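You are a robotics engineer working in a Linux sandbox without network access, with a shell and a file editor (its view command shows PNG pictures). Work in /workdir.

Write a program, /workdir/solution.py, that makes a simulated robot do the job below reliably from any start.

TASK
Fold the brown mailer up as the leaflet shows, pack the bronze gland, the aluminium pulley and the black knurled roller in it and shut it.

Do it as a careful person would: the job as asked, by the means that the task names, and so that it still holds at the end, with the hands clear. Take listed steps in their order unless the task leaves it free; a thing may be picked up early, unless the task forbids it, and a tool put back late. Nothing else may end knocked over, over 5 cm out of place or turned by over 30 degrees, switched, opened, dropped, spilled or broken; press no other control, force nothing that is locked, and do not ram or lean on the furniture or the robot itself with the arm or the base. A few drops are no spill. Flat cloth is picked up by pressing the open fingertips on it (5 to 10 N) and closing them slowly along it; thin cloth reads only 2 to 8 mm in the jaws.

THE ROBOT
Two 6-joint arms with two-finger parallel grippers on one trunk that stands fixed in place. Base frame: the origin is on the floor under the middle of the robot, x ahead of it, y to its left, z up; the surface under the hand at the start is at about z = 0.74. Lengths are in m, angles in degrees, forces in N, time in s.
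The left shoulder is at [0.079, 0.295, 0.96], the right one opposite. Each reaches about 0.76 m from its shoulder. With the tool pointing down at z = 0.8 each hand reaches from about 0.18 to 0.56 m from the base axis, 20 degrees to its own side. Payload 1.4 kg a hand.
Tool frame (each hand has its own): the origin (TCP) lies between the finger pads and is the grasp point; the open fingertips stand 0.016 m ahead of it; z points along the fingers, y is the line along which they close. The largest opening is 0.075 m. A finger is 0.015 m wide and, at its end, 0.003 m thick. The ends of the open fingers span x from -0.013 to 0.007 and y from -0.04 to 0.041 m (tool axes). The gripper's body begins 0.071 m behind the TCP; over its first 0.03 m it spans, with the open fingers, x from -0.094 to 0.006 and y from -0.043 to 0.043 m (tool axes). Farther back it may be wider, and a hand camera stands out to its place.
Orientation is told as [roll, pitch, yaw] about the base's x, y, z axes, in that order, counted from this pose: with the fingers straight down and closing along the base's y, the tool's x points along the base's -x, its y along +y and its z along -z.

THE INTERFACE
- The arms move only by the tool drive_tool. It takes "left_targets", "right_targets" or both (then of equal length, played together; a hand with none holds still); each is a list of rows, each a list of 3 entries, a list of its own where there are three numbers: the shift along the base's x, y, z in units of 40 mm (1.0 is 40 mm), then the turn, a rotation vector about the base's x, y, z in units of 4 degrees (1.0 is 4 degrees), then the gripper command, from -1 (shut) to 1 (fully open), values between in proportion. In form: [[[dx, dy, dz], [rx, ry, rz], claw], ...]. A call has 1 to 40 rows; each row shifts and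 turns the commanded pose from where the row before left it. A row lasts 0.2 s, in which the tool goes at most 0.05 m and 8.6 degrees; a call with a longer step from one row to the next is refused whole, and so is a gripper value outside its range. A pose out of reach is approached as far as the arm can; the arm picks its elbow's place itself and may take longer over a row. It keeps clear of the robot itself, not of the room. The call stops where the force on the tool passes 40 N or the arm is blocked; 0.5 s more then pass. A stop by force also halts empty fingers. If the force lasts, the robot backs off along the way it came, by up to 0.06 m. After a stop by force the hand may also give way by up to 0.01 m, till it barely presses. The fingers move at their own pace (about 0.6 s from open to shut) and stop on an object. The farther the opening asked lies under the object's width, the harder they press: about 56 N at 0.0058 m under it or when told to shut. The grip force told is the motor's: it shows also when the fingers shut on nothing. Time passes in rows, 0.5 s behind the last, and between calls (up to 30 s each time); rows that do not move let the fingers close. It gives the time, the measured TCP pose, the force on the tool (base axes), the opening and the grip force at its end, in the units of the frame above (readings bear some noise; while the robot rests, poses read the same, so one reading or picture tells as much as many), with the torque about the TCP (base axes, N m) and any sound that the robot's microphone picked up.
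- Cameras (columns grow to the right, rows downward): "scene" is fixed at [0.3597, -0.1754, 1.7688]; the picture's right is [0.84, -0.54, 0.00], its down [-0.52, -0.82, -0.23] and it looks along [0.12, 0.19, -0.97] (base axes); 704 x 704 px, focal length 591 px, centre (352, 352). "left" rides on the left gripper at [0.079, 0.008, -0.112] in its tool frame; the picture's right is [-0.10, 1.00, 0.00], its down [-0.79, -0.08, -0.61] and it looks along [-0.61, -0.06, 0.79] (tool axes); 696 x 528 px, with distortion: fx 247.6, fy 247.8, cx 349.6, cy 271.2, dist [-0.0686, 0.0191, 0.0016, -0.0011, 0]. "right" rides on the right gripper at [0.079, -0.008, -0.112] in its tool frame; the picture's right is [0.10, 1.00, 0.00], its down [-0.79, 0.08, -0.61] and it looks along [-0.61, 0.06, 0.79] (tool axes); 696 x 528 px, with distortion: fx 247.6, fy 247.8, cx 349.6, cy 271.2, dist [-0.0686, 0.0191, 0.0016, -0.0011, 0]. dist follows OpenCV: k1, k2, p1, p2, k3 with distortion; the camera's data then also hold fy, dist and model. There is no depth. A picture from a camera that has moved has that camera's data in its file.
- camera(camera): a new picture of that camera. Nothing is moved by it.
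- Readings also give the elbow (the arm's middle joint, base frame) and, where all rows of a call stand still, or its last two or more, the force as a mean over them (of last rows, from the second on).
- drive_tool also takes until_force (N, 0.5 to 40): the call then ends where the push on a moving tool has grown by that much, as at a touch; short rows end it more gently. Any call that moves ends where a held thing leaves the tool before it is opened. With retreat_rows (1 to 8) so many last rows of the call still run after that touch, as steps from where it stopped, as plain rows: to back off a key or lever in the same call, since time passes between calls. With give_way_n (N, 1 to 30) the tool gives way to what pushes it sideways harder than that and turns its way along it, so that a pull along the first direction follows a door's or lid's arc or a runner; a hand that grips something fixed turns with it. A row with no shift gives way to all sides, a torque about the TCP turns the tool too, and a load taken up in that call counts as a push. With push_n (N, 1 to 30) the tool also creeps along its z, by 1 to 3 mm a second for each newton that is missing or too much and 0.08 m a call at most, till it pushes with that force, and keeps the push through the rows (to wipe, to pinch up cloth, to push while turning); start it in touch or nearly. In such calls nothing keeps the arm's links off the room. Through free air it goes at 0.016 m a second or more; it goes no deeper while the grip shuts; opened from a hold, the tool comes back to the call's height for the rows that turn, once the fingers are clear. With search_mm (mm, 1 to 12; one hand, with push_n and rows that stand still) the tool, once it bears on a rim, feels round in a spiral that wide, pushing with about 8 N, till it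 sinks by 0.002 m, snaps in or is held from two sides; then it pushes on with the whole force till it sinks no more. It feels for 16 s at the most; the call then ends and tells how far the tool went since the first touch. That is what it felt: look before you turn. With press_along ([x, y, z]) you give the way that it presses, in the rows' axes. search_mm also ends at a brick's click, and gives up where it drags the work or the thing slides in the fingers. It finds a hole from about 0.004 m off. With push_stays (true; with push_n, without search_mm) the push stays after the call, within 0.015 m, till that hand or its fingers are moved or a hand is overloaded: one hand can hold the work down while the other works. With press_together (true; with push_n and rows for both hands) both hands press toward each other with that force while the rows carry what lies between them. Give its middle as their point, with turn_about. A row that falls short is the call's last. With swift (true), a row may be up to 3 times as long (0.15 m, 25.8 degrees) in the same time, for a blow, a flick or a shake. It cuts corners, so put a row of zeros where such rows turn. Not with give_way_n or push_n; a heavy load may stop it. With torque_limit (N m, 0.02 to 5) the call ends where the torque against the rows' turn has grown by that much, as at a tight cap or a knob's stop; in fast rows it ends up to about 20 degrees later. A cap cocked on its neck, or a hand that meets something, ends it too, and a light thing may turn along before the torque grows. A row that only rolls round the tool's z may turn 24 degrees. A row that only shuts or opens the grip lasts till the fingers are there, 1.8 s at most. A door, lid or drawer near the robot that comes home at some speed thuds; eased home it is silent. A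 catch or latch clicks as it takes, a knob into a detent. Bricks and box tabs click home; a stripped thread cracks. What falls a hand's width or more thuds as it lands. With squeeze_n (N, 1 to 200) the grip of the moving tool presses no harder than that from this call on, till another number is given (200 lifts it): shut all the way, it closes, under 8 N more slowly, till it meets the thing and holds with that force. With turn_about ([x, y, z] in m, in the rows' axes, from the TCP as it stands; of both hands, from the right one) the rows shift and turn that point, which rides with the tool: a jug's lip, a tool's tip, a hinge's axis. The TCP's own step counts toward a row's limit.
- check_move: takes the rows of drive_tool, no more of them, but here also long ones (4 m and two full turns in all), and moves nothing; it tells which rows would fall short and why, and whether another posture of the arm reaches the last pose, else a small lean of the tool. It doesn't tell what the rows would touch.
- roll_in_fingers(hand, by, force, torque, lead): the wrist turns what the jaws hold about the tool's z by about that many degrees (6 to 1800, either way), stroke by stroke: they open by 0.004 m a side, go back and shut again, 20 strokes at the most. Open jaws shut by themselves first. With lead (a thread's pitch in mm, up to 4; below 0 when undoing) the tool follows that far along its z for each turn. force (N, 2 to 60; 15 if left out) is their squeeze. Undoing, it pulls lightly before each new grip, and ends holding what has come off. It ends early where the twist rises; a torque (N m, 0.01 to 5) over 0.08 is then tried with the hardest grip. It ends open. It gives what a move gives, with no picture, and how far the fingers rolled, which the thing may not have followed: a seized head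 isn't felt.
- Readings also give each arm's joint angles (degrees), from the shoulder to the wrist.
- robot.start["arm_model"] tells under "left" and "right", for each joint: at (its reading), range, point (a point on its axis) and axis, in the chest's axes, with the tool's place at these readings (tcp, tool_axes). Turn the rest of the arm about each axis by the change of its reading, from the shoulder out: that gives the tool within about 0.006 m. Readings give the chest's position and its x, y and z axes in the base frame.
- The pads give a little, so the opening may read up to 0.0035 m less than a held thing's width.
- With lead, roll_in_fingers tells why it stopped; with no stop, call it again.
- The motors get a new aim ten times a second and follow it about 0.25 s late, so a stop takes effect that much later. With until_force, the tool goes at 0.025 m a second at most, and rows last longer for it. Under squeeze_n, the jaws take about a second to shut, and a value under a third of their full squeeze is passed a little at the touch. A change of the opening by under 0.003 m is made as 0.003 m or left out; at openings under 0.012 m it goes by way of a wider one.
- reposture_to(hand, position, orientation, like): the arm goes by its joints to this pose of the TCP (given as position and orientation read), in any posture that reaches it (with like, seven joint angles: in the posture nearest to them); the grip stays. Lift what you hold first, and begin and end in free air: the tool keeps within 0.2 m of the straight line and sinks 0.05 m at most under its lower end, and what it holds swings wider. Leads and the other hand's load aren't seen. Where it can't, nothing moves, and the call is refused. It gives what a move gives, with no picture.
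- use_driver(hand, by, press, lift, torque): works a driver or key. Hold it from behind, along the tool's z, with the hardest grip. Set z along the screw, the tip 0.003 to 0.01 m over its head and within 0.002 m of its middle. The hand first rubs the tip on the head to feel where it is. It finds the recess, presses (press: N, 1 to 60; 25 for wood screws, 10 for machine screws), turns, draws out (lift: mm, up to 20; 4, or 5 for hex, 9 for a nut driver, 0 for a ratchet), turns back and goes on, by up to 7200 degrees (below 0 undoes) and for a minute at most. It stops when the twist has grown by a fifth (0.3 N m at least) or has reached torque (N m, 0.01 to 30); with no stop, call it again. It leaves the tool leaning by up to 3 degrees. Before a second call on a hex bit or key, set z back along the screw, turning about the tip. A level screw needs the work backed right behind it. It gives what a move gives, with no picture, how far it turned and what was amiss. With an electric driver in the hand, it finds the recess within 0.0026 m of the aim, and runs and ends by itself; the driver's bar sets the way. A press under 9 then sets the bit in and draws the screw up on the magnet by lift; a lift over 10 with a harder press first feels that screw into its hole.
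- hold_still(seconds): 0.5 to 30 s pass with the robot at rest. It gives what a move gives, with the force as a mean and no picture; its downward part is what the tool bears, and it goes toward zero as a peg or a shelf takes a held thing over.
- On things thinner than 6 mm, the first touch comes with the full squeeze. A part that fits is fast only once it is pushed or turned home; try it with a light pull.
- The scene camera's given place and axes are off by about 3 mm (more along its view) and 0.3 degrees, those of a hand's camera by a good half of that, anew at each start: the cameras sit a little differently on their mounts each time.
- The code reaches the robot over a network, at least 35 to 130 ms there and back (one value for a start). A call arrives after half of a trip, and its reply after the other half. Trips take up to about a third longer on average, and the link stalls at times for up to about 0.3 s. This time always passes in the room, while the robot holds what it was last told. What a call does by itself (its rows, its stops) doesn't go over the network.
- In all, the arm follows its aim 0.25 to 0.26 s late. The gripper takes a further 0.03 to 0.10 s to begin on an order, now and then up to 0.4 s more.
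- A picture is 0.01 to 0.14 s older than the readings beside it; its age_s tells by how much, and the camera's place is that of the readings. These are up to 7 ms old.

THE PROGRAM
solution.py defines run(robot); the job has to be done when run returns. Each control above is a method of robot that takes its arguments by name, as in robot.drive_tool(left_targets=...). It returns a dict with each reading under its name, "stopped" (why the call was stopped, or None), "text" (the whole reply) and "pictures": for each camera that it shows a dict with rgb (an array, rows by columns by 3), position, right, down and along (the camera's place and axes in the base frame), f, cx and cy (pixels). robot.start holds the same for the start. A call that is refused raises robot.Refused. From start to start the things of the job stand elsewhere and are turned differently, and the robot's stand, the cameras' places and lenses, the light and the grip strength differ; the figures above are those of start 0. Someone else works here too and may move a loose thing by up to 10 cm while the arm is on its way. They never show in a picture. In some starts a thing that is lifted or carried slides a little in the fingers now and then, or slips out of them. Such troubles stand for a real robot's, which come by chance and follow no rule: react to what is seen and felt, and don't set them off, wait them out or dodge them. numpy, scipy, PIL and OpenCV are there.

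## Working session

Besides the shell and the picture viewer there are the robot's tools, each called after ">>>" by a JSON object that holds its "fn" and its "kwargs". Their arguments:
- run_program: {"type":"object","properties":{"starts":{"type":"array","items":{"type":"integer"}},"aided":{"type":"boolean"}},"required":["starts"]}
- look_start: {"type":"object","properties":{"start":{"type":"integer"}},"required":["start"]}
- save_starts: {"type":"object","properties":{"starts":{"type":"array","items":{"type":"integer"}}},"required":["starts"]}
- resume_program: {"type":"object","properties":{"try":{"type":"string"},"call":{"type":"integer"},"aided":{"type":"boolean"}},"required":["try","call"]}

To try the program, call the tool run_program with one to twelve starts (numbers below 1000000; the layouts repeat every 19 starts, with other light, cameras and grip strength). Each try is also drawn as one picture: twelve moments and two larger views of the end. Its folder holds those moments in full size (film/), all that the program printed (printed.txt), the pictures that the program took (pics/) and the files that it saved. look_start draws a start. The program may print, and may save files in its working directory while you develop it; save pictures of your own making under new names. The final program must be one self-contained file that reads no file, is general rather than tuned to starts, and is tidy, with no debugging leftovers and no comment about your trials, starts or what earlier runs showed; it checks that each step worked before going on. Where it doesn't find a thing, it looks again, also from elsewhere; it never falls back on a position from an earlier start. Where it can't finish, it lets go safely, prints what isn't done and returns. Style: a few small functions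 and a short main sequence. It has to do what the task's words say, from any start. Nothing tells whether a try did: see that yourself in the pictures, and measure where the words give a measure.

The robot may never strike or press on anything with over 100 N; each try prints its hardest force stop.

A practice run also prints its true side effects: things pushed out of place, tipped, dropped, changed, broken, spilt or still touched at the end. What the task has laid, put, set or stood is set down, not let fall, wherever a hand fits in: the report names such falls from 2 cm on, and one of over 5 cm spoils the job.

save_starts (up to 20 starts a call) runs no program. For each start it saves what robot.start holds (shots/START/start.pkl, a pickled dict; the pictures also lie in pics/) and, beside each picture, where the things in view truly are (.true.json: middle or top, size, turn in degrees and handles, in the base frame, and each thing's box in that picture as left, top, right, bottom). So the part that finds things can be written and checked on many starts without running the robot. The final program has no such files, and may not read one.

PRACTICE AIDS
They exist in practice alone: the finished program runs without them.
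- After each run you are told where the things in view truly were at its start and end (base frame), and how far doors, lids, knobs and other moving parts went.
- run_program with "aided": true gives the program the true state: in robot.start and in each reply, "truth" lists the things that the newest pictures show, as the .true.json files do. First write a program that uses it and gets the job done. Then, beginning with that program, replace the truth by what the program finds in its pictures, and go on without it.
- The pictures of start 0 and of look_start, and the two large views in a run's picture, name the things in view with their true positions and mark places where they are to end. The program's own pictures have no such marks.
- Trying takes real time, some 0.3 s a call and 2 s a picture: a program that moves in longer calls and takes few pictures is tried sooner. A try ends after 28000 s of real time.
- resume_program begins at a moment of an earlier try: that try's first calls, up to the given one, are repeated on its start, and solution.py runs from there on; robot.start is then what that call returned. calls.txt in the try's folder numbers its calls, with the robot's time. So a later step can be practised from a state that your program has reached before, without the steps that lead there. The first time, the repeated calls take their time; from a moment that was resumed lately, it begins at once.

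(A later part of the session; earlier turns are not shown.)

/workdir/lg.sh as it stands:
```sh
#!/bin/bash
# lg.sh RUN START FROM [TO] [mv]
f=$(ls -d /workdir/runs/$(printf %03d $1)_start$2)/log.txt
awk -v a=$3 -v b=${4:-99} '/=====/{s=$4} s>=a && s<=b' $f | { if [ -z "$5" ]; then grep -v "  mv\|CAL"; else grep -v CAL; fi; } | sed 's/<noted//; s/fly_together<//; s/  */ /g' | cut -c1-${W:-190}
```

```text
truly, parts that move: brown mailer right front ear turns from 90 (shut) to 0 (open) degrees: -0 at the start, -8.7 to 166.8 on the way, 89.5 at the end; brown mailer front wall turns from 90 (shut) to 0 (open) degrees: 0 at the start, 0 to 139.2 on the way, 89.2 at the end; brown mailer right outer wall turns from 90 (shut) to 0 (open) degrees: -0 at the start, -0 to 90.5 on the way, 89.6 at the end; brown mailer right wall top turns from 90 (shut) to 0 (open) degrees: 0 at the start, -0.3 to 98.9 on the way, 90.2 at the end; brown mailer right inner wall turns from 90 (shut) to 0 (open) degrees: 0 at the start, 0 to 110.9 on the way, 89.2 at the end; brown mailer left front ear turns from 90 (shut) to 0 (open) degrees: -0 at the start, -8.7 to 166.7 on the way, 89.5 at the end; brown mailer right back ear turns from 90 (shut) to 0 (open) degrees: 0 at the start, -54.2 to 168.6 on the way, 89.5 at the end; brown mailer back wall turns from 90 (shut) to 0 (open) degrees: -0 at the start, -0 to 155.2 on the way, 91.2 at the end
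ALL DONE
t 918

start 335: the program ran to its end; ended at 991 s after 687 calls; force stops 0; side effects: none; picture: runs/121_start335/film.png
truly, at the start (base frame, m): brown mailer middle [0.475, 0.013, 0.741], turned 62.0 degrees; bronze gland middle [0.477, 0.348, 0.748], turned 8.0 degrees; brown mailer inside top [0.471, 0.014, 0.743], turned 62.0 degrees; aluminium pulley middle [0.478, 0.263, 0.748], turned 91.0 degrees; black knurled roller middle [0.646, -0.256, 0.748], turned -87.0 degrees; brown mailer right lid wing middle [0.373, 0.191, 0.741], turned to 0.0 degrees (shut 90.0, open 0.0); brown mailer lid middle [0.322, 0.092, 0.741], turned to -0.0 degrees (shut 90.0, open 0.0); brown mailer tuck flap middle [0.249, 0.13, 0.741], turned to -0.0 degrees (shut 90.0, open 0.0); brown mailer left lid wing middle [0.27, -0.006, 0.741], turned to 0.0 degrees (shut 90.0, open 0.0); brown mailer right back ear middle [0.454, 0.158, 0.741], turned to 0.0 degrees (shut 90.0, open 0.0); brown mailer left back ear middle [0.344, -0.053, 0.741], turned to 0.0 degrees (shut 90.0, open 0.0); brown mailer back wall middle [0.398, 0.053, 0.741], turned to -0.0 degrees (shut 90.0, open 0.0); brown mailer left wall top middle [0.397, -0.136, 0.741], turned to 0.0 degrees (shut 90.0, open 0.0); brown mailer left outer wall middle [0.414, -0.104, 0.741], turned to -0.0 degrees (shut 90.0, open 0.0); brown mailer left inner wall middle [0.381, -0.168, 0.741], turned to 0.0 degrees (shut 90.0, open 0.0); brown mailer right outer wall middle [0.536, 0.129, 0.741], turned to -0.0 degrees (shut 90.0, open 0.0)
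truly, at the end (base frame, m): brown mailer right wall top middle [0.398, -0.104, 0.808], turned to 89.6 degrees (shut 90.0, open 0.0); brown mailer left wall top middle [0.388, 0.086, 0.808], turned to 89.6 degrees (shut 90.0, open 0.0); brown mailer right outer wall middle [0.399, -0.107, 0.775], turned to 89.6 degrees (shut 90.0, open 0.0); brown mailer right inner wall middle [0.398, -0.1, 0.775], turned to 89.8 degrees (shut 90.0, open 0.0); brown mailer left outer wall middle [0.388, 0.089, 0.775], turned to 89.6 degrees (shut 90.0, open 0.0); brown mailer right lid wing middle [0.399, -0.092, 0.781], turned to 99.4 degrees (shut 90.0, open 0.0); brown mailer left inner wall middle [0.388, 0.082, 0.775], turned to 89.7 degrees (shut 90.0, open 0.0); brown mailer left lid wing middle [0.39, 0.076, 0.781], turned to 95.7 degrees (shut 90.0, open 0.0); brown mailer lid middle [0.393, -0.009, 0.805], turned to 91.4 degrees (shut 90.0, open 0.0); brown mailer front wall middle [0.339, -0.012, 0.774], turned to 89.2 degrees (shut 90.0, open 0.0); brown mailer tuck flap middle [0.342, -0.012, 0.773], turned to 88.2 degrees (shut 90.0, open 0.0); brown mailer back wall middle [0.446, -0.006, 0.775], turned to 91.1 degrees (shut 90.0, open 0.0)
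truly, parts that move: brown mailer right lid wing turns from 90 (shut) to 0 (open) degrees: 0 at the start, 0 to 172 on the way, 99.4 at the end; brown mailer lid turns from 90 (shut) to 0 (open) degrees: -0 at the start, -5.6 to 91.4 on the way, 91.4 at the end; brown mailer tuck flap turns from 90 (shut) to 0 (open) degrees: -0 at the start, -0 to 128.9 on the way, 88.2 at the end; brown mailer left lid wing turns from 90 (shut) to 0 (open) degrees: 0 at the start, -1.3 to 172 on the way, 95.7 at the end; brown mailer right back ear turns from 90 (shut) to 0 (open) degrees: 0 at the start, -72.6 to 170.1 on the way, 89.5 at the end; brown mailer left back ear turns from 90 (shut) to 0 (open) degrees: 0 at the start, -72.6 to 172 on the way, 89.6 at the end; brown mailer back wall turns from 90 (shut) to 0 (open) degrees: -0 at the start, -0 to 160.7 on the way, 91.1 at the end; brown mailer left wall top turns from 90 (shut) to 0 (open) degrees: 0 at the start, 0 to 98.7 on the way, 89.6 at the end
ALL DONE
t 990

start 336: the program ran to its end; ended at 945 s after 667 calls; force stops 0; side effects: none; picture: runs/121_start336/film.png
truly, at the start (base frame, m): brown mailer middle [0.302, 0.059, 0.741], turned -103.0 degrees; bronze gland middle [0.531, 0.331, 0.748], turned 159.0 degrees; brown mailer inside top [0.306, 0.058, 0.743], turned -103.0 degrees; aluminium pulley middle [0.428, 0.359, 0.748], turned 155.0 degrees; black knurled roller middle [0.456, -0.191, 0.748], turned -172.0 degrees; brown mailer left wall top middle [0.339, 0.223, 0.741], turned to 0.0 degrees (shut 90.0, open 0.0); brown mailer left inner wall middle [0.347, 0.257, 0.741], turned to 0.0 degrees (shut 90.0, open 0.0); brown mailer left outer wall middle [0.331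, 0.187, 0.741], turned to -0.0 degrees (shut 90.0, open 0.0); brown mailer right outer wall middle [0.273, -0.07, 0.741], turned to -0.0 degrees (shut 90.0, open 0.0); brown mailer right front ear middle [0.192, -0.038, 0.741], turned to -0.0 degrees (shut 90.0, open 0.0); brown mailer left front ear middle [0.245, 0.193, 0.741], turned to -0.0 degrees (shut 90.0, open 0.0); brown mailer front wall middle [0.217, 0.078, 0.741], turned to 0.0 degrees (shut 90.0, open 0.0); brown mailer right wall top middle [0.265, -0.105, 0.741], turned to 0.0 degrees (shut 90.0, open 0.0); brown mailer right back ear middle [0.359, -0.076, 0.741], turned to 0.0 degrees (shut 90.0, open 0.0); brown mailer back wall middle [0.387, 0.04, 0.741], turned to -0.0 degrees (shut 90.0, open 0.0); brown mailer left back ear middle [0.412, 0.156, 0.741], turned to 0.0 degrees (shut 90.0, open 0.0)
truly, at the end (base frame, m): brown mailer left wall top middle [0.405, 0.097, 0.808], turned to 90.3 degrees (shut 90.0, open 0.0); brown mailer right wall top middle [0.406, -0.093, 0.808], turned to 89.1 degrees (shut 90.0, open 0.0); brown mailer left outer wall middle [0.405, 0.1, 0.775], turned to 89.6 degrees (shut 90.0, open 0.0); brown mailer left inner wall middle [0.405, 0.093, 0.775], turned to 89.1 degrees (shut 90.0, open 0.0); brown mailer left lid wing middle [0.407, 0.085, 0.781], turned to 98.5 degrees (shut 90.0, open 0.0); brown mailer right outer wall middle [0.406, -0.097, 0.775], turned to 89.6 degrees (shut 90.0, open 0.0); brown mailer right inner wall middle [0.406, -0.09, 0.775], turned to 90.3 degrees (shut 90.0, open 0.0); brown mailer right lid wing middle [0.407, -0.084, 0.781], turned to 93.4 degrees (shut 90.0, open 0.0); brown mailer lid middle [0.406, 0.002, 0.805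], turned to 91.3 degrees (shut 90.0, open 0.0); brown mailer front wall middle [0.351, 0.002, 0.774], turned to 89.2 degrees (shut 90.0, open 0.0); brown mailer tuck flap middle [0.354, 0.002, 0.773], turned to 88.3 degrees (shut 90.0, open 0.0); brown mailer back wall middle [0.459, 0.002, 0.775], turned to 91.1 degrees (shut 90.0, open 0.0); leaflet middle [0.778, 0.083, 0.873], turned -103.0 degrees
truly, parts that move: brown mailer left wall top turns from 90 (shut) to 0 (open) degrees: 0 at the start, 0 to 98.5 on the way, 90.3 at the end; brown mailer left inner wall turns from 90 (shut) to 0 (open) degrees: 0 at the start, 0 to 110.7 on the way, 89.1 at the end; brown mailer left outer wall turns from 90 (shut) to 0 (open) degrees: -0 at the start, -0 to 90.6 on the way, 89.6 at the end; brown mailer right outer wall turns from 90 (shut) to 0 (open) degrees: -0 at the start, -0 to 90.4 on the way, 89.6 at the end; brown mailer right front ear turns from 90 (shut) to 0 (open) degrees: -0 at the start, -11.8 to 161.5 on the way, 89.5 at the end; brown mailer left front ear turns from 90 (shut) to 0 (open) degrees: -0 at the start, -11.8 to 164.9 on the way, 89.8 at the end; brown mailer front wall turns from 90 (shut) to 0 (open) degrees: 0 at the start, 0 to 140.7 on the way, 89.2 at the end; brown mailer right wall top turns from 90 (shut) to 0 (open) degrees: 0 at the start, -0.3 to 91.5 on the way, 89.1 at the end
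ALL DONE
t 945

start 337: the program ran to its end; ended at 980 s after 691 calls; force stops 0; side effects: none; picture: runs/121_start337/film.png
truly, at the start (base frame, m): brown mailer middle [0.471, -0.088, 0.741], turned -27.0 degrees; bronze gland middle [0.36, 0.215, 0.748], turned -3.0 degrees; brown mailer inside top [0.473, -0.085, 0.743], turned -27.0 degrees; aluminium pulley middle [0.474, 0.243, 0.748], turned 28.0 degrees; black knurled roller middle [0.498, -0.361, 0.748], turned -62.0 degrees; brown mailer left front ear middle [0.326, -0.11, 0.741], turned to -0.0 degrees (shut 90.0, open 0.0); brown mailer left inner wall middle [0.29, 0.005, 0.741], turned to 0.0 degrees (shut 90.0, open 0.0); brown mailer left wall top middle [0.322, -0.012, 0.741], turned to 0.0 degrees (shut 90.0, open 0.0); brown mailer left outer wall middle [0.354, -0.028, 0.741], turned to -0.0 degrees (shut 90.0, open 0.0); brown mailer front wall middle [0.432, -0.166, 0.741], turned to 0.0 degrees (shut 90.0, open 0.0); brown mailer left back ear middle [0.405, 0.042, 0.741], turned to 0.0 degrees (shut 90.0, open 0.0); brown mailer left lid wing middle [0.451, 0.116, 0.741], turned to 0.0 degrees (shut 90.0, open 0.0); brown mailer right front ear middle [0.538, -0.219, 0.741], turned to -0.0 degrees (shut 90.0, open 0.0); brown mailer back wall middle [0.511, -0.011, 0.741], turned to -0.0 degrees (shut 90.0, open 0.0); brown mailer lid middle [0.55, 0.065, 0.741], turned to -0.0 degrees (shut 90.0, open 0.0); brown mailer right outer wall middle [0.588, -0.148, 0.741], turned to -0.0 degrees (shut 90.0, open 0.0)
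truly, at the end (base frame, m): brown mailer left wall top middle [0.406, 0.103, 0.808], turned to 83.3 degrees (shut 90.0, open 0.0); brown mailer right wall top middle [0.412, -0.088, 0.808], turned to 89.3 degrees (shut 90.0, open 0.0); brown mailer left outer wall middle [0.406, 0.106, 0.775], turned to 89.6 degrees (shut 90.0, open 0.0); brown mailer left inner wall middle [0.406, 0.099, 0.776], turned to 96.0 degrees (shut 90.0, open 0.0); brown mailer left lid wing middle [0.408, 0.095, 0.781], turned to 90.1 degrees (shut 90.0, open 0.0); brown mailer right outer wall middle [0.412, -0.091, 0.775], turned to 89.6 degrees (shut 90.0, open 0.0); brown mailer right inner wall middle [0.412, -0.084, 0.775], turned to 90.1 degrees (shut 90.0, open 0.0); brown mailer right lid wing middle [0.413, -0.076, 0.781], turned to 97.1 degrees (shut 90.0, open 0.0); brown mailer lid middle [0.409, 0.008, 0.805], turned to 91.4 degrees (shut 90.0, open 0.0); brown mailer front wall middle [0.355, 0.006, 0.774], turned to 89.2 degrees (shut 90.0, open 0.0); brown mailer tuck flap middle [0.358, 0.006, 0.773], turned to 88.2 degrees (shut 90.0, open 0.0); brown mailer back wall middle [0.462, 0.009, 0.775], turned to 91.1 degrees (shut 90.0, open 0.0)
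truly, parts that move: brown mailer left front ear turns from 90 (shut) to 0 (open) degrees: -0 at the start, -5.2 to 165.8 on the way, 89.5 at the end; brown mailer left inner wall turns from 90 (shut) to 0 (open) degrees: 0 at the start, 0 to 109.7 on the way, 96 at the end; brown mailer left wall top turns from 90 (shut) to 0 (open) degrees: 0 at the start, 0 to 98.6 on the way, 83.3 at the end; brown mailer left outer wall turns from 90 (shut) to 0 (open) degrees: -0 at the start, -0 to 90.5 on the way, 89.6 at the end; brown mailer front wall turns from 90 (shut) to 0 (open) degrees: 0 at the start, 0 to 137.5 on the way, 89.2 at the end; brown mailer left back ear turns from 90 (shut) to 0 (open) degrees: 0 at the start, -67.4 to 172 on the way, 89.5 at the end; brown mailer left lid wing turns from 90 (shut) to 0 (open) degrees: 0 at the start, -1.3 to 172 on the way, 90.1 at the end; brown mailer right front ear turns from 90 (shut) to 0 (open) degrees: -0 at the start, -5.2 to 165.5 on the way, 89.5 at the end
ALL DONE
t 980

start 338: the program ran to its end; ended at 1056 s after 725 calls; force stops 0; side effects: none; picture: runs/121_start338/film.png
truly, at the start (base frame, m): brown mailer middle [0.548, 0.084, 0.741], turned 131.0 degrees; bronze gland middle [0.367, 0.161, 0.748], turned 56.0 degrees; brown mailer inside top [0.545, 0.082, 0.743], turned 131.0 degrees; aluminium pulley middle [0.529, 0.38, 0.748], turned 117.0 degrees; black knurled roller middle [0.431, -0.221, 0.748], turned 32.0 degrees; brown mailer tuck flap middle [0.356, -0.082, 0.741], turned to -0.0 degrees (shut 90.0, open 0.0); brown mailer right lid wing middle [0.345, 0.056, 0.741], turned to 0.0 degrees (shut 90.0, open 0.0); brown mailer lid middle [0.418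, -0.028, 0.741], turned to -0.0 degrees (shut 90.0, open 0.0); brown mailer right inner wall middle [0.416, 0.239, 0.741], turned to 0.0 degrees (shut 90.0, open 0.0); brown mailer right wall top middle [0.439, 0.211, 0.741], turned to 0.0 degrees (shut 90.0, open 0.0); brown mailer right back ear middle [0.406, 0.118, 0.741], turned to 0.0 degrees (shut 90.0, open 0.0); brown mailer right outer wall middle [0.463, 0.184, 0.741], turned to -0.0 degrees (shut 90.0, open 0.0); brown mailer left lid wing middle [0.49, -0.113, 0.741], turned to 0.0 degrees (shut 90.0, open 0.0); brown mailer back wall middle [0.482, 0.027, 0.741], turned to -0.0 degrees (shut 90.0, open 0.0); brown mailer right front ear middle [0.536, 0.23, 0.741], turned to -0.0 degrees (shut 90.0, open 0.0); brown mailer left back ear middle [0.561, -0.062, 0.741], turned to 0.0 degrees (shut 90.0, open 0.0)
truly, at the end (base frame, m): brown mailer middle [0.417, 0.001, 0.741], turned -92.0 degrees; brown mailer left wall top middle [0.421, 0.096, 0.808], turned to 89.7 degrees (shut 90.0, open 0.0); brown mailer right wall top middle [0.413, -0.094, 0.808], turned to 89.4 degrees (shut 90.0, open 0.0); brown mailer left outer wall middle [0.421, 0.099, 0.775], turned to 89.6 degrees (shut 90.0, open 0.0); brown mailer right outer wall middle [0.413, -0.097, 0.775], turned to 89.6 degrees (shut 90.0, open 0.0); brown mailer left inner wall middle [0.421, 0.092, 0.775], turned to 89.7 degrees (shut 90.0, open 0.0); brown mailer right inner wall middle [0.413, -0.09, 0.775], turned to 90.0 degrees (shut 90.0, open 0.0); brown mailer left lid wing middle [0.422, 0.084, 0.781], turned to 98.1 degrees (shut 90.0, open 0.0); brown mailer right lid wing middle [0.415, -0.084, 0.781], turned to 95.5 degrees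 (shut 90.0, open 0.0); brown mailer lid middle [0.417, 0.001, 0.805], turned to 91.4 degrees (shut 90.0, open 0.0); brown mailer front wall middle [0.362, 0.003, 0.774], turned to 89.2 degrees (shut 90.0, open 0.0); brown mailer tuck flap middle [0.365, 0.003, 0.773], turned to 88.2 degrees (shut 90.0, open 0.0); brown mailer back wall middle [0.47, -0.001, 0.775], turned to 91.1 degrees (shut 90.0, open 0.0)
truly, parts that move: brown mailer tuck flap turns from 90 (shut) to 0 (open) degrees: -0 at the start, -0 to 130.7 on the way, 88.2 at the end; brown mailer right lid wing turns from 90 (shut) to 0 (open) degrees: 0 at the start, 0 to 172 on the way, 95.5 at the end; brown mailer lid turns from 90 (shut) to 0 (open) degrees: -0 at the start, -4.9 to 91.4 on the way, 91.4 at the end; brown mailer right inner wall turns from 90 (shut) to 0 (open) degrees: 0 at the start, 0 to 111.1 on the way, 90 at the end; brown mailer right wall top turns from 90 (shut) to 0 (open) degrees: 0 at the start, -0.3 to 98.8 on the way, 89.4 at the end; brown mailer right back ear turns from 90 (shut) to 0 (open) degrees: 0 at the start, -69.2 to 171.3 on the way, 89.5 at the end; brown mailer right outer wall turns from 90 (shut) to 0 (open) degrees: -0 at the start, -0 to 90.5 on the way, 89.6 at the end; brown mailer left lid wing turns from 90 (shut) to 0 (open) degrees: 0 at the start, -1.3 to 172 on the way, 98.1 at the end
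ALL DONE
t 1055

start 339: the program ran to its end; ended at 911 s after 648 calls; force stops 0; side effects: none; picture: runs/121_start339/film.png
truly, at the start (base frame, m): brown mailer middle [0.313, 0.054, 0.741], turned -97.0 degrees; bronze gland middle [0.54, 0.201, 0.748], turned 119.0 degrees; brown mailer inside top [0.317, 0.054, 0.743], turned -97.0 degrees; aluminium pulley middle [0.314, 0.379, 0.748], turned 23.0 degrees; black knurled roller middle [0.449, -0.222, 0.748], turned 167.0 degrees; brown mailer left inner wall middle [0.338, 0.256, 0.741], turned to 0.0 degrees (shut 90.0, open 0.0); brown mailer left wall top middle [0.334, 0.221, 0.741], turned to 0.0 degrees (shut 90.0, open 0.0); brown mailer left outer wall middle [0.329, 0.185, 0.741], turned to -0.0 degrees (shut 90.0, open 0.0); brown mailer left front ear middle [0.243, 0.183, 0.741], turned to -0.0 degrees (shut 90.0, open 0.0); brown mailer right outer wall middle [0.297, -0.076, 0.741], turned to -0.0 degrees (shut 90.0, open 0.0); brown mailer right front ear middle [0.213, -0.053, 0.741], turned to -0.0 degrees (shut 90.0, open 0.0); brown mailer right wall top middle [0.292, -0.112, 0.741], turned to 0.0 degrees (shut 90.0, open 0.0); brown mailer left back ear middle [0.413, 0.161, 0.741], turned to 0.0 degrees (shut 90.0, open 0.0); brown mailer right inner wall middle [0.288, -0.148, 0.741], turned to 0.0 degrees (shut 90.0, open 0.0); brown mailer right back ear middle [0.383, -0.074, 0.741], turned to 0.0 degrees (shut 90.0, open 0.0); brown mailer front wall middle [0.227, 0.065, 0.741], turned to 0.0 degrees (shut 90.0, open 0.0)
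truly, at the end (base frame, m): brown mailer left wall top middle [0.407, 0.096, 0.807], turned to 90.5 degrees (shut 90.0, open 0.0); brown mailer right wall top middle [0.411, -0.095, 0.808], turned to 89.8 degrees (shut 90.0, open 0.0); brown mailer left outer wall middle [0.407, 0.099, 0.775], turned to 89.6 degrees (shut 90.0, open 0.0); brown mailer right outer wall middle [0.411, -0.098, 0.775], turned to 89.6 degrees (shut 90.0, open 0.0); brown mailer left inner wall middle [0.407, 0.092, 0.775], turned to 88.9 degrees (shut 90.0, open 0.0); brown mailer left lid wing middle [0.409, 0.087, 0.781], turned to 92.0 degrees (shut 90.0, open 0.0); brown mailer right inner wall middle [0.411, -0.091, 0.775], turned to 89.6 degrees (shut 90.0, open 0.0); brown mailer right lid wing middle [0.412, -0.084, 0.781], turned to 94.3 degrees (shut 90.0, open 0.0); brown mailer lid middle [0.409, 0.001, 0.805], turned to 91.4 degrees (shut 90.0, open 0.0); brown mailer front wall middle [0.355, 0.0, 0.774], turned to 89.2 degrees (shut 90.0, open 0.0); brown mailer tuck flap middle [0.358, 0.0, 0.773], turned to 88.2 degrees (shut 90.0, open 0.0); brown mailer back wall middle [0.462, 0.002, 0.775], turned to 91.1 degrees (shut 90.0, open 0.0); leaflet middle [0.727, 0.095, 0.873], turned -80.0 degrees
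truly, parts that move: brown mailer left inner wall turns from 90 (shut) to 0 (open) degrees: 0 at the start, 0 to 110.9 on the way, 88.9 at the end; brown mailer left wall top turns from 90 (shut) to 0 (open) degrees: 0 at the start, 0 to 98.5 on the way, 90.5 at the end; brown mailer left outer wall turns from 90 (shut) to 0 (open) degrees: -0 at the start, -0 to 90.5 on the way, 89.6 at the end; brown mailer left front ear turns from 90 (shut) to 0 (open) degrees: -0 at the start, -10.9 to 161.2 on the way, 89.6 at the end; brown mailer right outer wall turns from 90 (shut) to 0 (open) degrees: -0 at the start, -0 to 90.5 on the way, 89.6 at the end; brown mailer right front ear turns from 90 (shut) to 0 (open) degrees: -0 at the start, -10.9 to 162.5 on the way, 89.5 at the end; brown mailer right wall top turns from 90 (shut) to 0 (open) degrees: 0 at the start, -0.3 to 98.7 on the way, 89.8 at the end; brown mailer left back ear turns from 90 (shut) to 0 (open) degrees: 0 at the start, -71.9 to 172 on the way, 89.8 at the end
ALL DONE
t 911

start 340: the program ran to its end; ended at 931 s after 646 calls; force stops 0; side effects: none; picture: runs/121_start340/film.png
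truly, at the start (base frame, m): brown mailer middle [0.396, 0.111, 0.741], turned -131.0 degrees; bronze gland middle [0.441, 0.463, 0.748], turned 0.0 degrees; brown mailer inside top [0.399, 0.109, 0.743], turned -131.0 degrees; aluminium pulley middle [0.311, 0.43, 0.748], turned -69.0 degrees; black knurled roller middle [0.507, -0.155, 0.748], turned -138.0 degrees; brown mailer left front ear middle [0.409, 0.257, 0.741], turned to -0.0 degrees (shut 90.0, open 0.0); brown mailer front wall middle [0.331, 0.168, 0.741], turned to 0.0 degrees (shut 90.0, open 0.0); brown mailer left outer wall middle [0.482, 0.211, 0.741], turned to -0.0 degrees (shut 90.0, open 0.0); brown mailer left wall top middle [0.506, 0.238, 0.741], turned to 0.0 degrees (shut 90.0, open 0.0); brown mailer right front ear middle [0.254, 0.078, 0.741], turned to -0.0 degrees (shut 90.0, open 0.0); brown mailer left inner wall middle [0.53, 0.265, 0.741], turned to 0.0 degrees (shut 90.0, open 0.0); brown mailer right lid wing middle [0.454, -0.086, 0.741], turned to 0.0 degrees (shut 90.0, open 0.0); brown mailer right inner wall middle [0.263, -0.043, 0.741], turned to 0.0 degrees (shut 90.0, open 0.0); brown mailer right back ear middle [0.383, -0.035, 0.741], turned to 0.0 degrees (shut 90.0, open 0.0); brown mailer right wall top middle [0.286, -0.016, 0.741], turned to 0.0 degrees (shut 90.0, open 0.0); brown mailer right outer wall middle [0.31, 0.012, 0.741], turned to -0.0 degrees (shut 90.0, open 0.0)
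truly, at the end (base frame, m): brown mailer middle [0.401, -0.004, 0.741], turned -91.0 degrees; black knurled roller middle [0.383, -0.006, 0.751], turned -153.0 degrees; brown mailer left wall top middle [0.402, 0.091, 0.808], turned to 89.5 degrees (shut 90.0, open 0.0); brown mailer right wall top middle [0.4, -0.099, 0.808], turned to 89.2 degrees (shut 90.0, open 0.0); brown mailer left outer wall middle [0.402, 0.094, 0.775], turned to 89.6 degrees (shut 90.0, open 0.0); brown mailer left lid wing middle [0.401, 0.079, 0.785], turned to 98.8 degrees (shut 90.0, open 0.0); brown mailer left inner wall middle [0.401, 0.087, 0.775], turned to 89.8 degrees (shut 90.0, open 0.0); brown mailer right outer wall middle [0.4, -0.103, 0.775], turned to 89.6 degrees (shut 90.0, open 0.0); brown mailer right lid wing middle [0.399, -0.089, 0.785], turned to 94.4 degrees (shut 90.0, open 0.0); brown mailer right inner wall middle [0.4, -0.096, 0.775], turned to 90.2 degrees (shut 90.0, open 0.0); brown mailer lid middle [0.401, -0.004, 0.809], turned to 87.3 degrees (shut 90.0, open 0.0); brown mailer tuck flap middle [0.349, -0.004, 0.781], turned to 92.2 degrees (shut 90.0, open 0.0); brown mailer front wall middle [0.346, -0.004, 0.774], turned to 89.2 degrees (shut 90.0, open 0.0); brown mailer back wall middle [0.454, -0.005, 0.775], turned to 91.1 degrees (shut 90.0, open 0.0)
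truly, parts that move: brown mailer left front ear turns from 90 (shut) to 0 (open) degrees: -0 at the start, -11.8 to 164.7 on the way, 89.9 at the end; brown mailer front wall turns from 90 (shut) to 0 (open) degrees: 0 at the start, 0 to 140.7 on the way, 89.2 at the end; brown mailer left outer wall turns from 90 (shut) to 0 (open) degrees: -0 at the start, -0 to 90.5 on the way, 89.6 at the end; brown mailer left wall top turns from 90 (shut) to 0 (open) degrees: 0 at the start, 0 to 98.8 on the way, 89.5 at the end; brown mailer right front ear turns from 90 (shut) to 0 (open) degrees: -0 at the start, -11.8 to 164.7 on the way, 89.5 at the end; brown mailer left inner wall turns from 90 (shut) to 0 (open) degrees: 0 at the start, 0 to 110.7 on the way, 89.8 at the end; brown mailer right lid wing turns from 90 (shut) to 0 (open) degrees: 0 at the start, 0 to 172 on the way, 94.4 at the end; brown mailer right inner wall turns from 90 (shut) to 0 (open) degrees: 0 at the start, 0 to 110.9 on the way, 90.2 at the end
ALL DONE
t 931

start 341: the program ran to its end; ended at 957 s after 627 calls; force stops 0; side effects: none; picture: runs/121_start341/film.png
truly, at the start (base frame, m): brown mailer middle [0.282, 0.126, 0.741], turned -102.0 degrees; bronze gland middle [0.497, 0.301, 0.748], turned -161.0 degrees; brown mailer inside top [0.286, 0.125, 0.743], turned -102.0 degrees; aluminium pulley middle [0.447, 0.465, 0.748], turned -178.0 degrees; black knurled roller middle [0.455, -0.144, 0.748], turned -60.0 degrees; brown mailer right outer wall middle [0.254, -0.002, 0.741], turned to -0.0 degrees (shut 90.0, open 0.0); brown mailer right wall top middle [0.246, -0.038, 0.741], turned to 0.0 degrees (shut 90.0, open 0.0); brown mailer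 left wall top middle [0.318, 0.29, 0.741], turned to 0.0 degrees (shut 90.0, open 0.0); brown mailer left outer wall middle [0.31, 0.255, 0.741], turned to -0.0 degrees (shut 90.0, open 0.0); brown mailer right back ear middle [0.34, -0.008, 0.741], turned to 0.0 degrees (shut 90.0, open 0.0); brown mailer left front ear middle [0.224, 0.261, 0.741], turned to -0.0 degrees (shut 90.0, open 0.0); brown mailer right inner wall middle [0.238, -0.073, 0.741], turned to 0.0 degrees (shut 90.0, open 0.0); brown mailer left inner wall middle [0.326, 0.325, 0.741], turned to 0.0 degrees (shut 90.0, open 0.0); brown mailer right front ear middle [0.173, 0.029, 0.741], turned to -0.0 degrees (shut 90.0, open 0.0); brown mailer left back ear middle [0.391, 0.224, 0.741], turned to 0.0 degrees (shut 90.0, open 0.0); brown mailer back wall middle [0.367, 0.108, 0.741], turned to -0.0 degrees (shut 90.0, open 0.0)
truly, at the end (base frame, m): brown mailer middle [0.411, -0.001, 0.741], turned -88.0 degrees; brown mailer left wall top middle [0.408, 0.094, 0.808], turned to 84.6 degrees (shut 90.0, open 0.0); brown mailer right wall top middle [0.413, -0.096, 0.808], turned to 89.6 degrees (shut 90.0, open 0.0); brown mailer left outer wall middle [0.408, 0.097, 0.775], turned to 89.6 degrees (shut 90.0, open 0.0); brown mailer left inner wall middle [0.408, 0.09, 0.776], turned to 94.7 degrees (shut 90.0, open 0.0); brown mailer left lid wing middle [0.41, 0.085, 0.781], turned to 92.3 degrees (shut 90.0, open 0.0); brown mailer right outer wall middle [0.413, -0.1, 0.775], turned to 89.6 degrees (shut 90.0, open 0.0); brown mailer right inner wall middle [0.413, -0.093, 0.775], turned to 89.8 degrees (shut 90.0, open 0.0); brown mailer right lid wing middle [0.414, -0.086, 0.781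], turned to 95.1 degrees (shut 90.0, open 0.0); brown mailer lid middle [0.411, -0.001, 0.805], turned to 91.4 degrees (shut 90.0, open 0.0); brown mailer front wall middle [0.356, -0.003, 0.774], turned to 89.2 degrees (shut 90.0, open 0.0); brown mailer tuck flap middle [0.359, -0.003, 0.773], turned to 88.2 degrees (shut 90.0, open 0.0); brown mailer back wall middle [0.464, 0.0, 0.775], turned to 91.1 degrees (shut 90.0, open 0.0)
truly, parts that move: brown mailer right outer wall turns from 90 (shut) to 0 (open) degrees: -0 at the start, -0 to 90.4 on the way, 89.6 at the end; brown mailer right wall top turns from 90 (shut) to 0 (open) degrees: 0 at the start, -0.3 to 97.8 on the way, 89.6 at the end; brown mailer left wall top turns from 90 (shut) to 0 (open) degrees: 0 at the start, 0 to 98.6 on the way, 84.6 at the end; brown mailer left outer wall turns from 90 (shut) to 0 (open) degrees: -0 at the start, -0 to 90.5 on the way, 89.6 at the end; brown mailer right back ear turns from 90 (shut) to 0 (open) degrees: 0 at the start, -64.7 to 168.6 on the way, 89.6 at the end; brown mailer left front ear turns from 90 (shut) to 0 (open) degrees: -0 at the start, -11 to 165.3 on the way, 89.5 at the end; brown mailer right inner wall turns from 90 (shut) to 0 (open) degrees: 0 at the start, 0 to 111 on the way, 89.8 at the end; brown mailer left inner wall turns from 90 (shut) to 0 (open) degrees: 0 at the start, 0 to 110.5 on the way, 94.7 at the end
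ALL DONE
t 957

start 342: the program ran to its end; ended at 955 s after 670 calls; force stops 0; side effects: none; picture: runs/121_start342/film.png
truly, at the start (base frame, m): brown mailer middle [0.438, 0.074, 0.741], turned -60.0 degrees; bronze gland middle [0.469, 0.304, 0.748], turned 146.0 degrees; brown mailer inside top [0.442, 0.076, 0.743], turned -60.0 degrees; aluminium pulley middle [0.77, 0.261, 0.748], turned 176.0 degrees; black knurled roller middle [0.632, -0.307, 0.748], turned 83.0 degrees; brown mailer left inner wall middle [0.336, 0.25, 0.741], turned to 0.0 degrees (shut 90.0, open 0.0); brown mailer left wall top middle [0.354, 0.22, 0.741], turned to 0.0 degrees (shut 90.0, open 0.0); brown mailer left outer wall middle [0.372, 0.188, 0.741], turned to -0.0 degrees (shut 90.0, open 0.0); brown mailer left back ear middle [0.453, 0.22, 0.741], turned to 0.0 degrees (shut 90.0, open 0.0); brown mailer left front ear middle [0.305, 0.134, 0.741], turned to -0.0 degrees (shut 90.0, open 0.0); brown mailer left lid wing middle [0.532, 0.257, 0.741], turned to 0.0 degrees (shut 90.0, open 0.0); brown mailer right front ear middle [0.423, -0.072, 0.741], turned to -0.0 degrees (shut 90.0, open 0.0); brown mailer front wall middle [0.363, 0.031, 0.741], turned to 0.0 degrees (shut 90.0, open 0.0); brown mailer back wall middle [0.514, 0.118, 0.741], turned to -0.0 degrees (shut 90.0, open 0.0); brown mailer lid middle [0.588, 0.16, 0.741], turned to -0.0 degrees (shut 90.0, open 0.0); brown mailer right outer wall middle [0.504, -0.04, 0.741], turned to -0.0 degrees (shut 90.0, open 0.0)
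truly, at the end (base frame, m): brown mailer middle [0.41, 0.0, 0.741], turned -89.0 degrees; brown mailer left wall top middle [0.409, 0.095, 0.808], turned to 84.4 degrees (shut 90.0, open 0.0); brown mailer right wall top middle [0.411, -0.095, 0.808], turned to 84.6 degrees (shut 90.0, open 0.0); brown mailer left outer wall middle [0.408, 0.099, 0.775], turned to 89.6 degrees (shut 90.0, open 0.0); brown mailer right outer wall middle [0.411, -0.099, 0.775], turned to 89.6 degrees (shut 90.0, open 0.0); brown mailer left inner wall middle [0.409, 0.091, 0.776], turned to 94.9 degrees (shut 90.0, open 0.0); brown mailer right inner wall middle [0.411, -0.091, 0.776], turned to 94.7 degrees (shut 90.0, open 0.0); brown mailer left lid wing middle [0.41, 0.084, 0.781], turned to 97.6 degrees (shut 90.0, open 0.0); brown mailer right lid wing middle [0.412, -0.084, 0.781], turned to 98.0 degrees (shut 90.0, open 0.0); brown mailer lid middle [0.41, 0.0, 0.805], turned to 91.4 degrees (shut 90.0, open 0.0); brown mailer front wall middle [0.355, -0.001, 0.774], turned to 89.2 degrees (shut 90.0, open 0.0); brown mailer tuck flap middle [0.358, -0.001, 0.773], turned to 88.2 degrees (shut 90.0, open 0.0); brown mailer back wall middle [0.463, 0.001, 0.775], turned to 91.1 degrees (shut 90.0, open 0.0)
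truly, parts that move: brown mailer left inner wall turns from 90 (shut) to 0 (open) degrees: 0 at the start, 0 to 103.4 on the way, 94.9 at the end; brown mailer left wall top turns from 90 (shut) to 0 (open) degrees: 0 at the start, 0 to 98.5 on the way, 84.4 at the end; brown mailer left outer wall turns from 90 (shut) to 0 (open) degrees: -0 at the start, -0 to 90.5 on the way, 89.6 at the end; brown mailer left back ear turns from 90 (shut) to 0 (open) degrees: 0 at the start, -72.6 to 171.6 on the way, 89.5 at the end; brown mailer left front ear turns from 90 (shut) to 0 (open) degrees: -0 at the start, -10.7 to 163.7 on the way, 89.5 at the end; brown mailer left lid wing turns from 90 (shut) to 0 (open) degrees: 0 at the start, 0 to 172 on the way, 97.6 at the end; brown mailer right front ear turns from 90 (shut) to 0 (open) degrees: -0 at the start, -10.7 to 169.8 on the way, 89.8 at the end; brown mailer front wall turns from 90 (shut) to 0 (open) degrees: 0 at the start, 0 to 140.1 on the way, 89.2 at the end
ALL DONE
t 954

start 343: the program ran to its end; ended at 943 s after 669 calls; force stops 0; side effects: none; picture: runs/121_start343/film.png
truly, at the start (base frame, m): brown mailer middle [0.4, -0.045, 0.741], turned -100.0 degrees; bronze gland middle [0.366, 0.366, 0.748], turned -113.0 degrees; brown mailer inside top [0.404, -0.046, 0.743], turned -100.0 degrees; aluminium pulley middle [0.541, 0.176, 0.748], turned -103.0 degrees; black knurled roller middle [0.541, -0.247, 0.748], turned -36.0 degrees; brown mailer right front ear middle [0.296, -0.148, 0.741], turned to -0.0 degrees (shut 90.0, open 0.0); brown mailer front wall middle [0.315, -0.031, 0.741], turned to 0.0 degrees (shut 90.0, open 0.0); brown mailer right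 outer wall middle [0.378, -0.175, 0.741], turned to -0.0 degrees (shut 90.0, open 0.0); brown mailer right wall top middle [0.372, -0.211, 0.741], turned to 0.0 degrees (shut 90.0, open 0.0); brown mailer right inner wall middle [0.367, -0.246, 0.741], turned to 0.0 degrees (shut 90.0, open 0.0); brown mailer right back ear middle [0.465, -0.177, 0.741], turned to 0.0 degrees (shut 90.0, open 0.0); brown mailer back wall middle [0.486, -0.06, 0.741], turned to -0.0 degrees (shut 90.0, open 0.0); brown mailer left front ear middle [0.335, 0.086, 0.741], turned to -0.0 degrees (shut 90.0, open 0.0); brown mailer left outer wall middle [0.422, 0.084, 0.741], turned to -0.0 degrees (shut 90.0, open 0.0); brown mailer left inner wall middle [0.434, 0.155, 0.741], turned to 0.0 degrees (shut 90.0, open 0.0); brown mailer left wall top middle [0.428, 0.12, 0.741], turned to 0.0 degrees (shut 90.0, open 0.0)
truly, at the end (base frame, m): brown mailer right wall top middle [0.412, -0.099, 0.808], turned to 89.6 degrees (shut 90.0, open 0.0); brown mailer left wall top middle [0.413, 0.091, 0.808], turned to 90.0 degrees (shut 90.0, open 0.0); brown mailer right outer wall middle [0.412, -0.102, 0.775], turned to 89.6 degrees (shut 90.0, open 0.0); brown mailer left outer wall middle [0.413, 0.095, 0.775], turned to 89.6 degrees (shut 90.0, open 0.0); brown mailer right inner wall middle [0.412, -0.095, 0.775], turned to 89.8 degrees (shut 90.0, open 0.0); brown mailer right lid wing middle [0.413, -0.09, 0.781], turned to 91.9 degrees (shut 90.0, open 0.0); brown mailer left inner wall middle [0.413, 0.088, 0.775], turned to 89.4 degrees (shut 90.0, open 0.0); brown mailer left lid wing middle [0.414, 0.081, 0.781], turned to 95.1 degrees (shut 90.0, open 0.0); brown mailer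 lid middle [0.413, -0.004, 0.805], turned to 91.4 degrees (shut 90.0, open 0.0); brown mailer front wall middle [0.358, -0.004, 0.774], turned to 89.2 degrees (shut 90.0, open 0.0); brown mailer tuck flap middle [0.361, -0.004, 0.773], turned to 88.2 degrees (shut 90.0, open 0.0); brown mailer back wall middle [0.466, -0.004, 0.775], turned to 91.1 degrees (shut 90.0, open 0.0)
truly, parts that move: brown mailer right front ear turns from 90 (shut) to 0 (open) degrees: -0 at the start, -13.3 to 163.7 on the way, 89.5 at the end; brown mailer front wall turns from 90 (shut) to 0 (open) degrees: 0 at the start, 0 to 141.4 on the way, 89.2 at the end; brown mailer right outer wall turns from 90 (shut) to 0 (open) degrees: -0 at the start, -0 to 90.5 on the way, 89.6 at the end; brown mailer right wall top turns from 90 (shut) to 0 (open) degrees: 0 at the start, -0.3 to 98.9 on the way, 89.6 at the end; brown mailer right inner wall turns from 90 (shut) to 0 (open) degrees: 0 at the start, 0 to 110.1 on the way, 89.8 at the end; brown mailer right back ear turns from 90 (shut) to 0 (open) degrees: 0 at the start, -76.3 to 168.3 on the way, 89.5 at the end; brown mailer back wall turns from 90 (shut) to 0 (open) degrees: -0 at the start, -0 to 161.8 on the way, 91.1 at the end; brown mailer left front ear turns from 90 (shut) to 0 (open) degrees: -0 at the start, -13.3 to 162.7 on the way, 89.6 at the end
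ALL DONE
t 943
```

```bash
cd /workdir && ls && wc -l src/*.py && ./lg.sh 121 340 20 20 mv
```

```text
__pycache__
build.sh
c2.py
c3.py
c4.py
cal.py
cl.py
dev0.py
dev1.py
dry.py
dry2.py
e.py
ed.py
ev.py
film.py
fit0.py
geo.py
hand.py
inbox.py
inbox2.py
ja.py
ld.py
lg.sh
lk.py
mk.sh
mont.py
off.py
oldset.py
pics
rect.py
res.py
rs.py
runs
shots
solution.py
solution_run110.py
src
src_bak_c11
src_bak_c12
src_bak_c13
src_bak_c15
src_bak_c16
src_bak_c17a
start0
state.py
v
vw.py
  202 src/a_geometry.py
   81 src/b2_room.py
  218 src/b_vision.py
  142 src/c_arms.py
  157 src/d_rig.py
  267 src/e_prepare.py
  430 src/f_fold.py
  243 src/g_shut.py
   59 src/h_main.py
   83 src/z_dev.py
 1882 total
[617 t884] ===== 20 shut the lid 
[618 t890] mv shut l [-15. 47.8 163.6] e[-0.2 1.7 -1.4] r [180. -60. 150.] e[-1.5 -0.2 -0.8] 
[619 t891] mv move<sweep l [-15. 28. 160.2] e[-0. 0.4 -2.8] F[ 0. -0.5 -0.2] a[-0.5 -0.5 -0. ] 
[620 t892] mv move<sweep l [-15. 6.9 146.8] e[0.7 4. 0.9] F[ 0. -0.3 -0.3] a[ 0.4 -1.1 0.2] 
[621 t893] mv move<sweep l [-15.4 -8.1 128.6] e[1.2 3.5 2.6] F[ 0. -0.7 -0.9] a[ 0.4 -1.3 -0.1] 
[622 t894] mv move<sweep l [-15.9 -7.8 128.4] e[1.5 2. 1. ] F[ 0. -1.2 -1.5] a[ 0.3 -1.1 -0.2] 
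[626 t895] LOOK lower_lid<shut [407.4 3.9 -91.8] [7.4 6.9 0.2] sh0.96 F=89 B=92 Lid=47 Fl=78 lw=99 rw=95 
[627 t898] mv move<tuck_flap r [ 20. -67.9 122. ] e[-0.6 0.1 -1.3] 
[628 t900] mv move<sweep r [ 20. -61.3 111.4] e[-1.9 -0.7 0.3] F[ 0. 0.6 -0.8] a[ 0.2 0.1 -0.2] 
[629 t900] mv move<sweep r [ 21.2 -56. 105.3] e[-0.2 -2.6 -1.8] F[ 0. 0.8 -0.8] a[-0.4 -0.1 -0.1] 
[630 t901] mv move<sweep r [ 20.6 -48.8 101.5] e[ 0.4 -3.5 -2.4] F[-0. 1. -0.7] a[-0.6 0. 0. ] 
[631 t902] mv move<sweep r [ 20. -41.6 98.8] e[ 0.7 -4. -3.3] F[ 0. 1.4 -0.6] a[-0.6 -0.3 -0.2] 
[632 t903] mv tuck_flap<shut r [ 20. -44.6 89.1] e[0.4 3.9 1.3] F[0. 3. 0.] a[ 0.6 -0.1 -0.8] l [-15. -10.9 122.8] e[0.6 0.9 2. ] F[ 0. -1.2 -1.6] a[-0.3 -1.2 -0.2] 
[633 t904] mv move<tuck_flap l [-15. -22.9 104.2] e[2.5 5.9 4.8] F[ 0. -0.9 -2.3] a[ 0.7 -1.3 0.1] 
[634 t907] mv fly r [180. -60. 150.] e[-2.5 -2.1 -0.8] 
[638 t909] LOOK tuck_flap<shut [407.8 3.9 -90.9] [6.8 7.9 0.1] sh0.89 F=91(90) B=92 Lid=50(63) Fl=103(106) lw=98 rw=95 
[639 t913] mv move<shut l [-15. -31. 70.5] e[-3.9 -0.9 -2.1] F[ 0. -0. -12.] a[-1.6 -0. 0.3] 
[641 t921] mv fly l [-30. -31. 130.5] e[ 2. -2.5 -3.8] 
[642 t924] mv stand_by l [-235. -20. 160.] e[ 2. -1.6 -4.8] r [235. -20. 160.] e[-3.2 -0.5 0.1] 
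[646 t931] LOOK is_shut<shut [409.5 3.6 -90.7] [8.5 7.6 0.3] sh0.98 F=92(89) B=92 Lid=91(87) Fl=89(92) lw=98 rw=95 
[646 t931] END 
```

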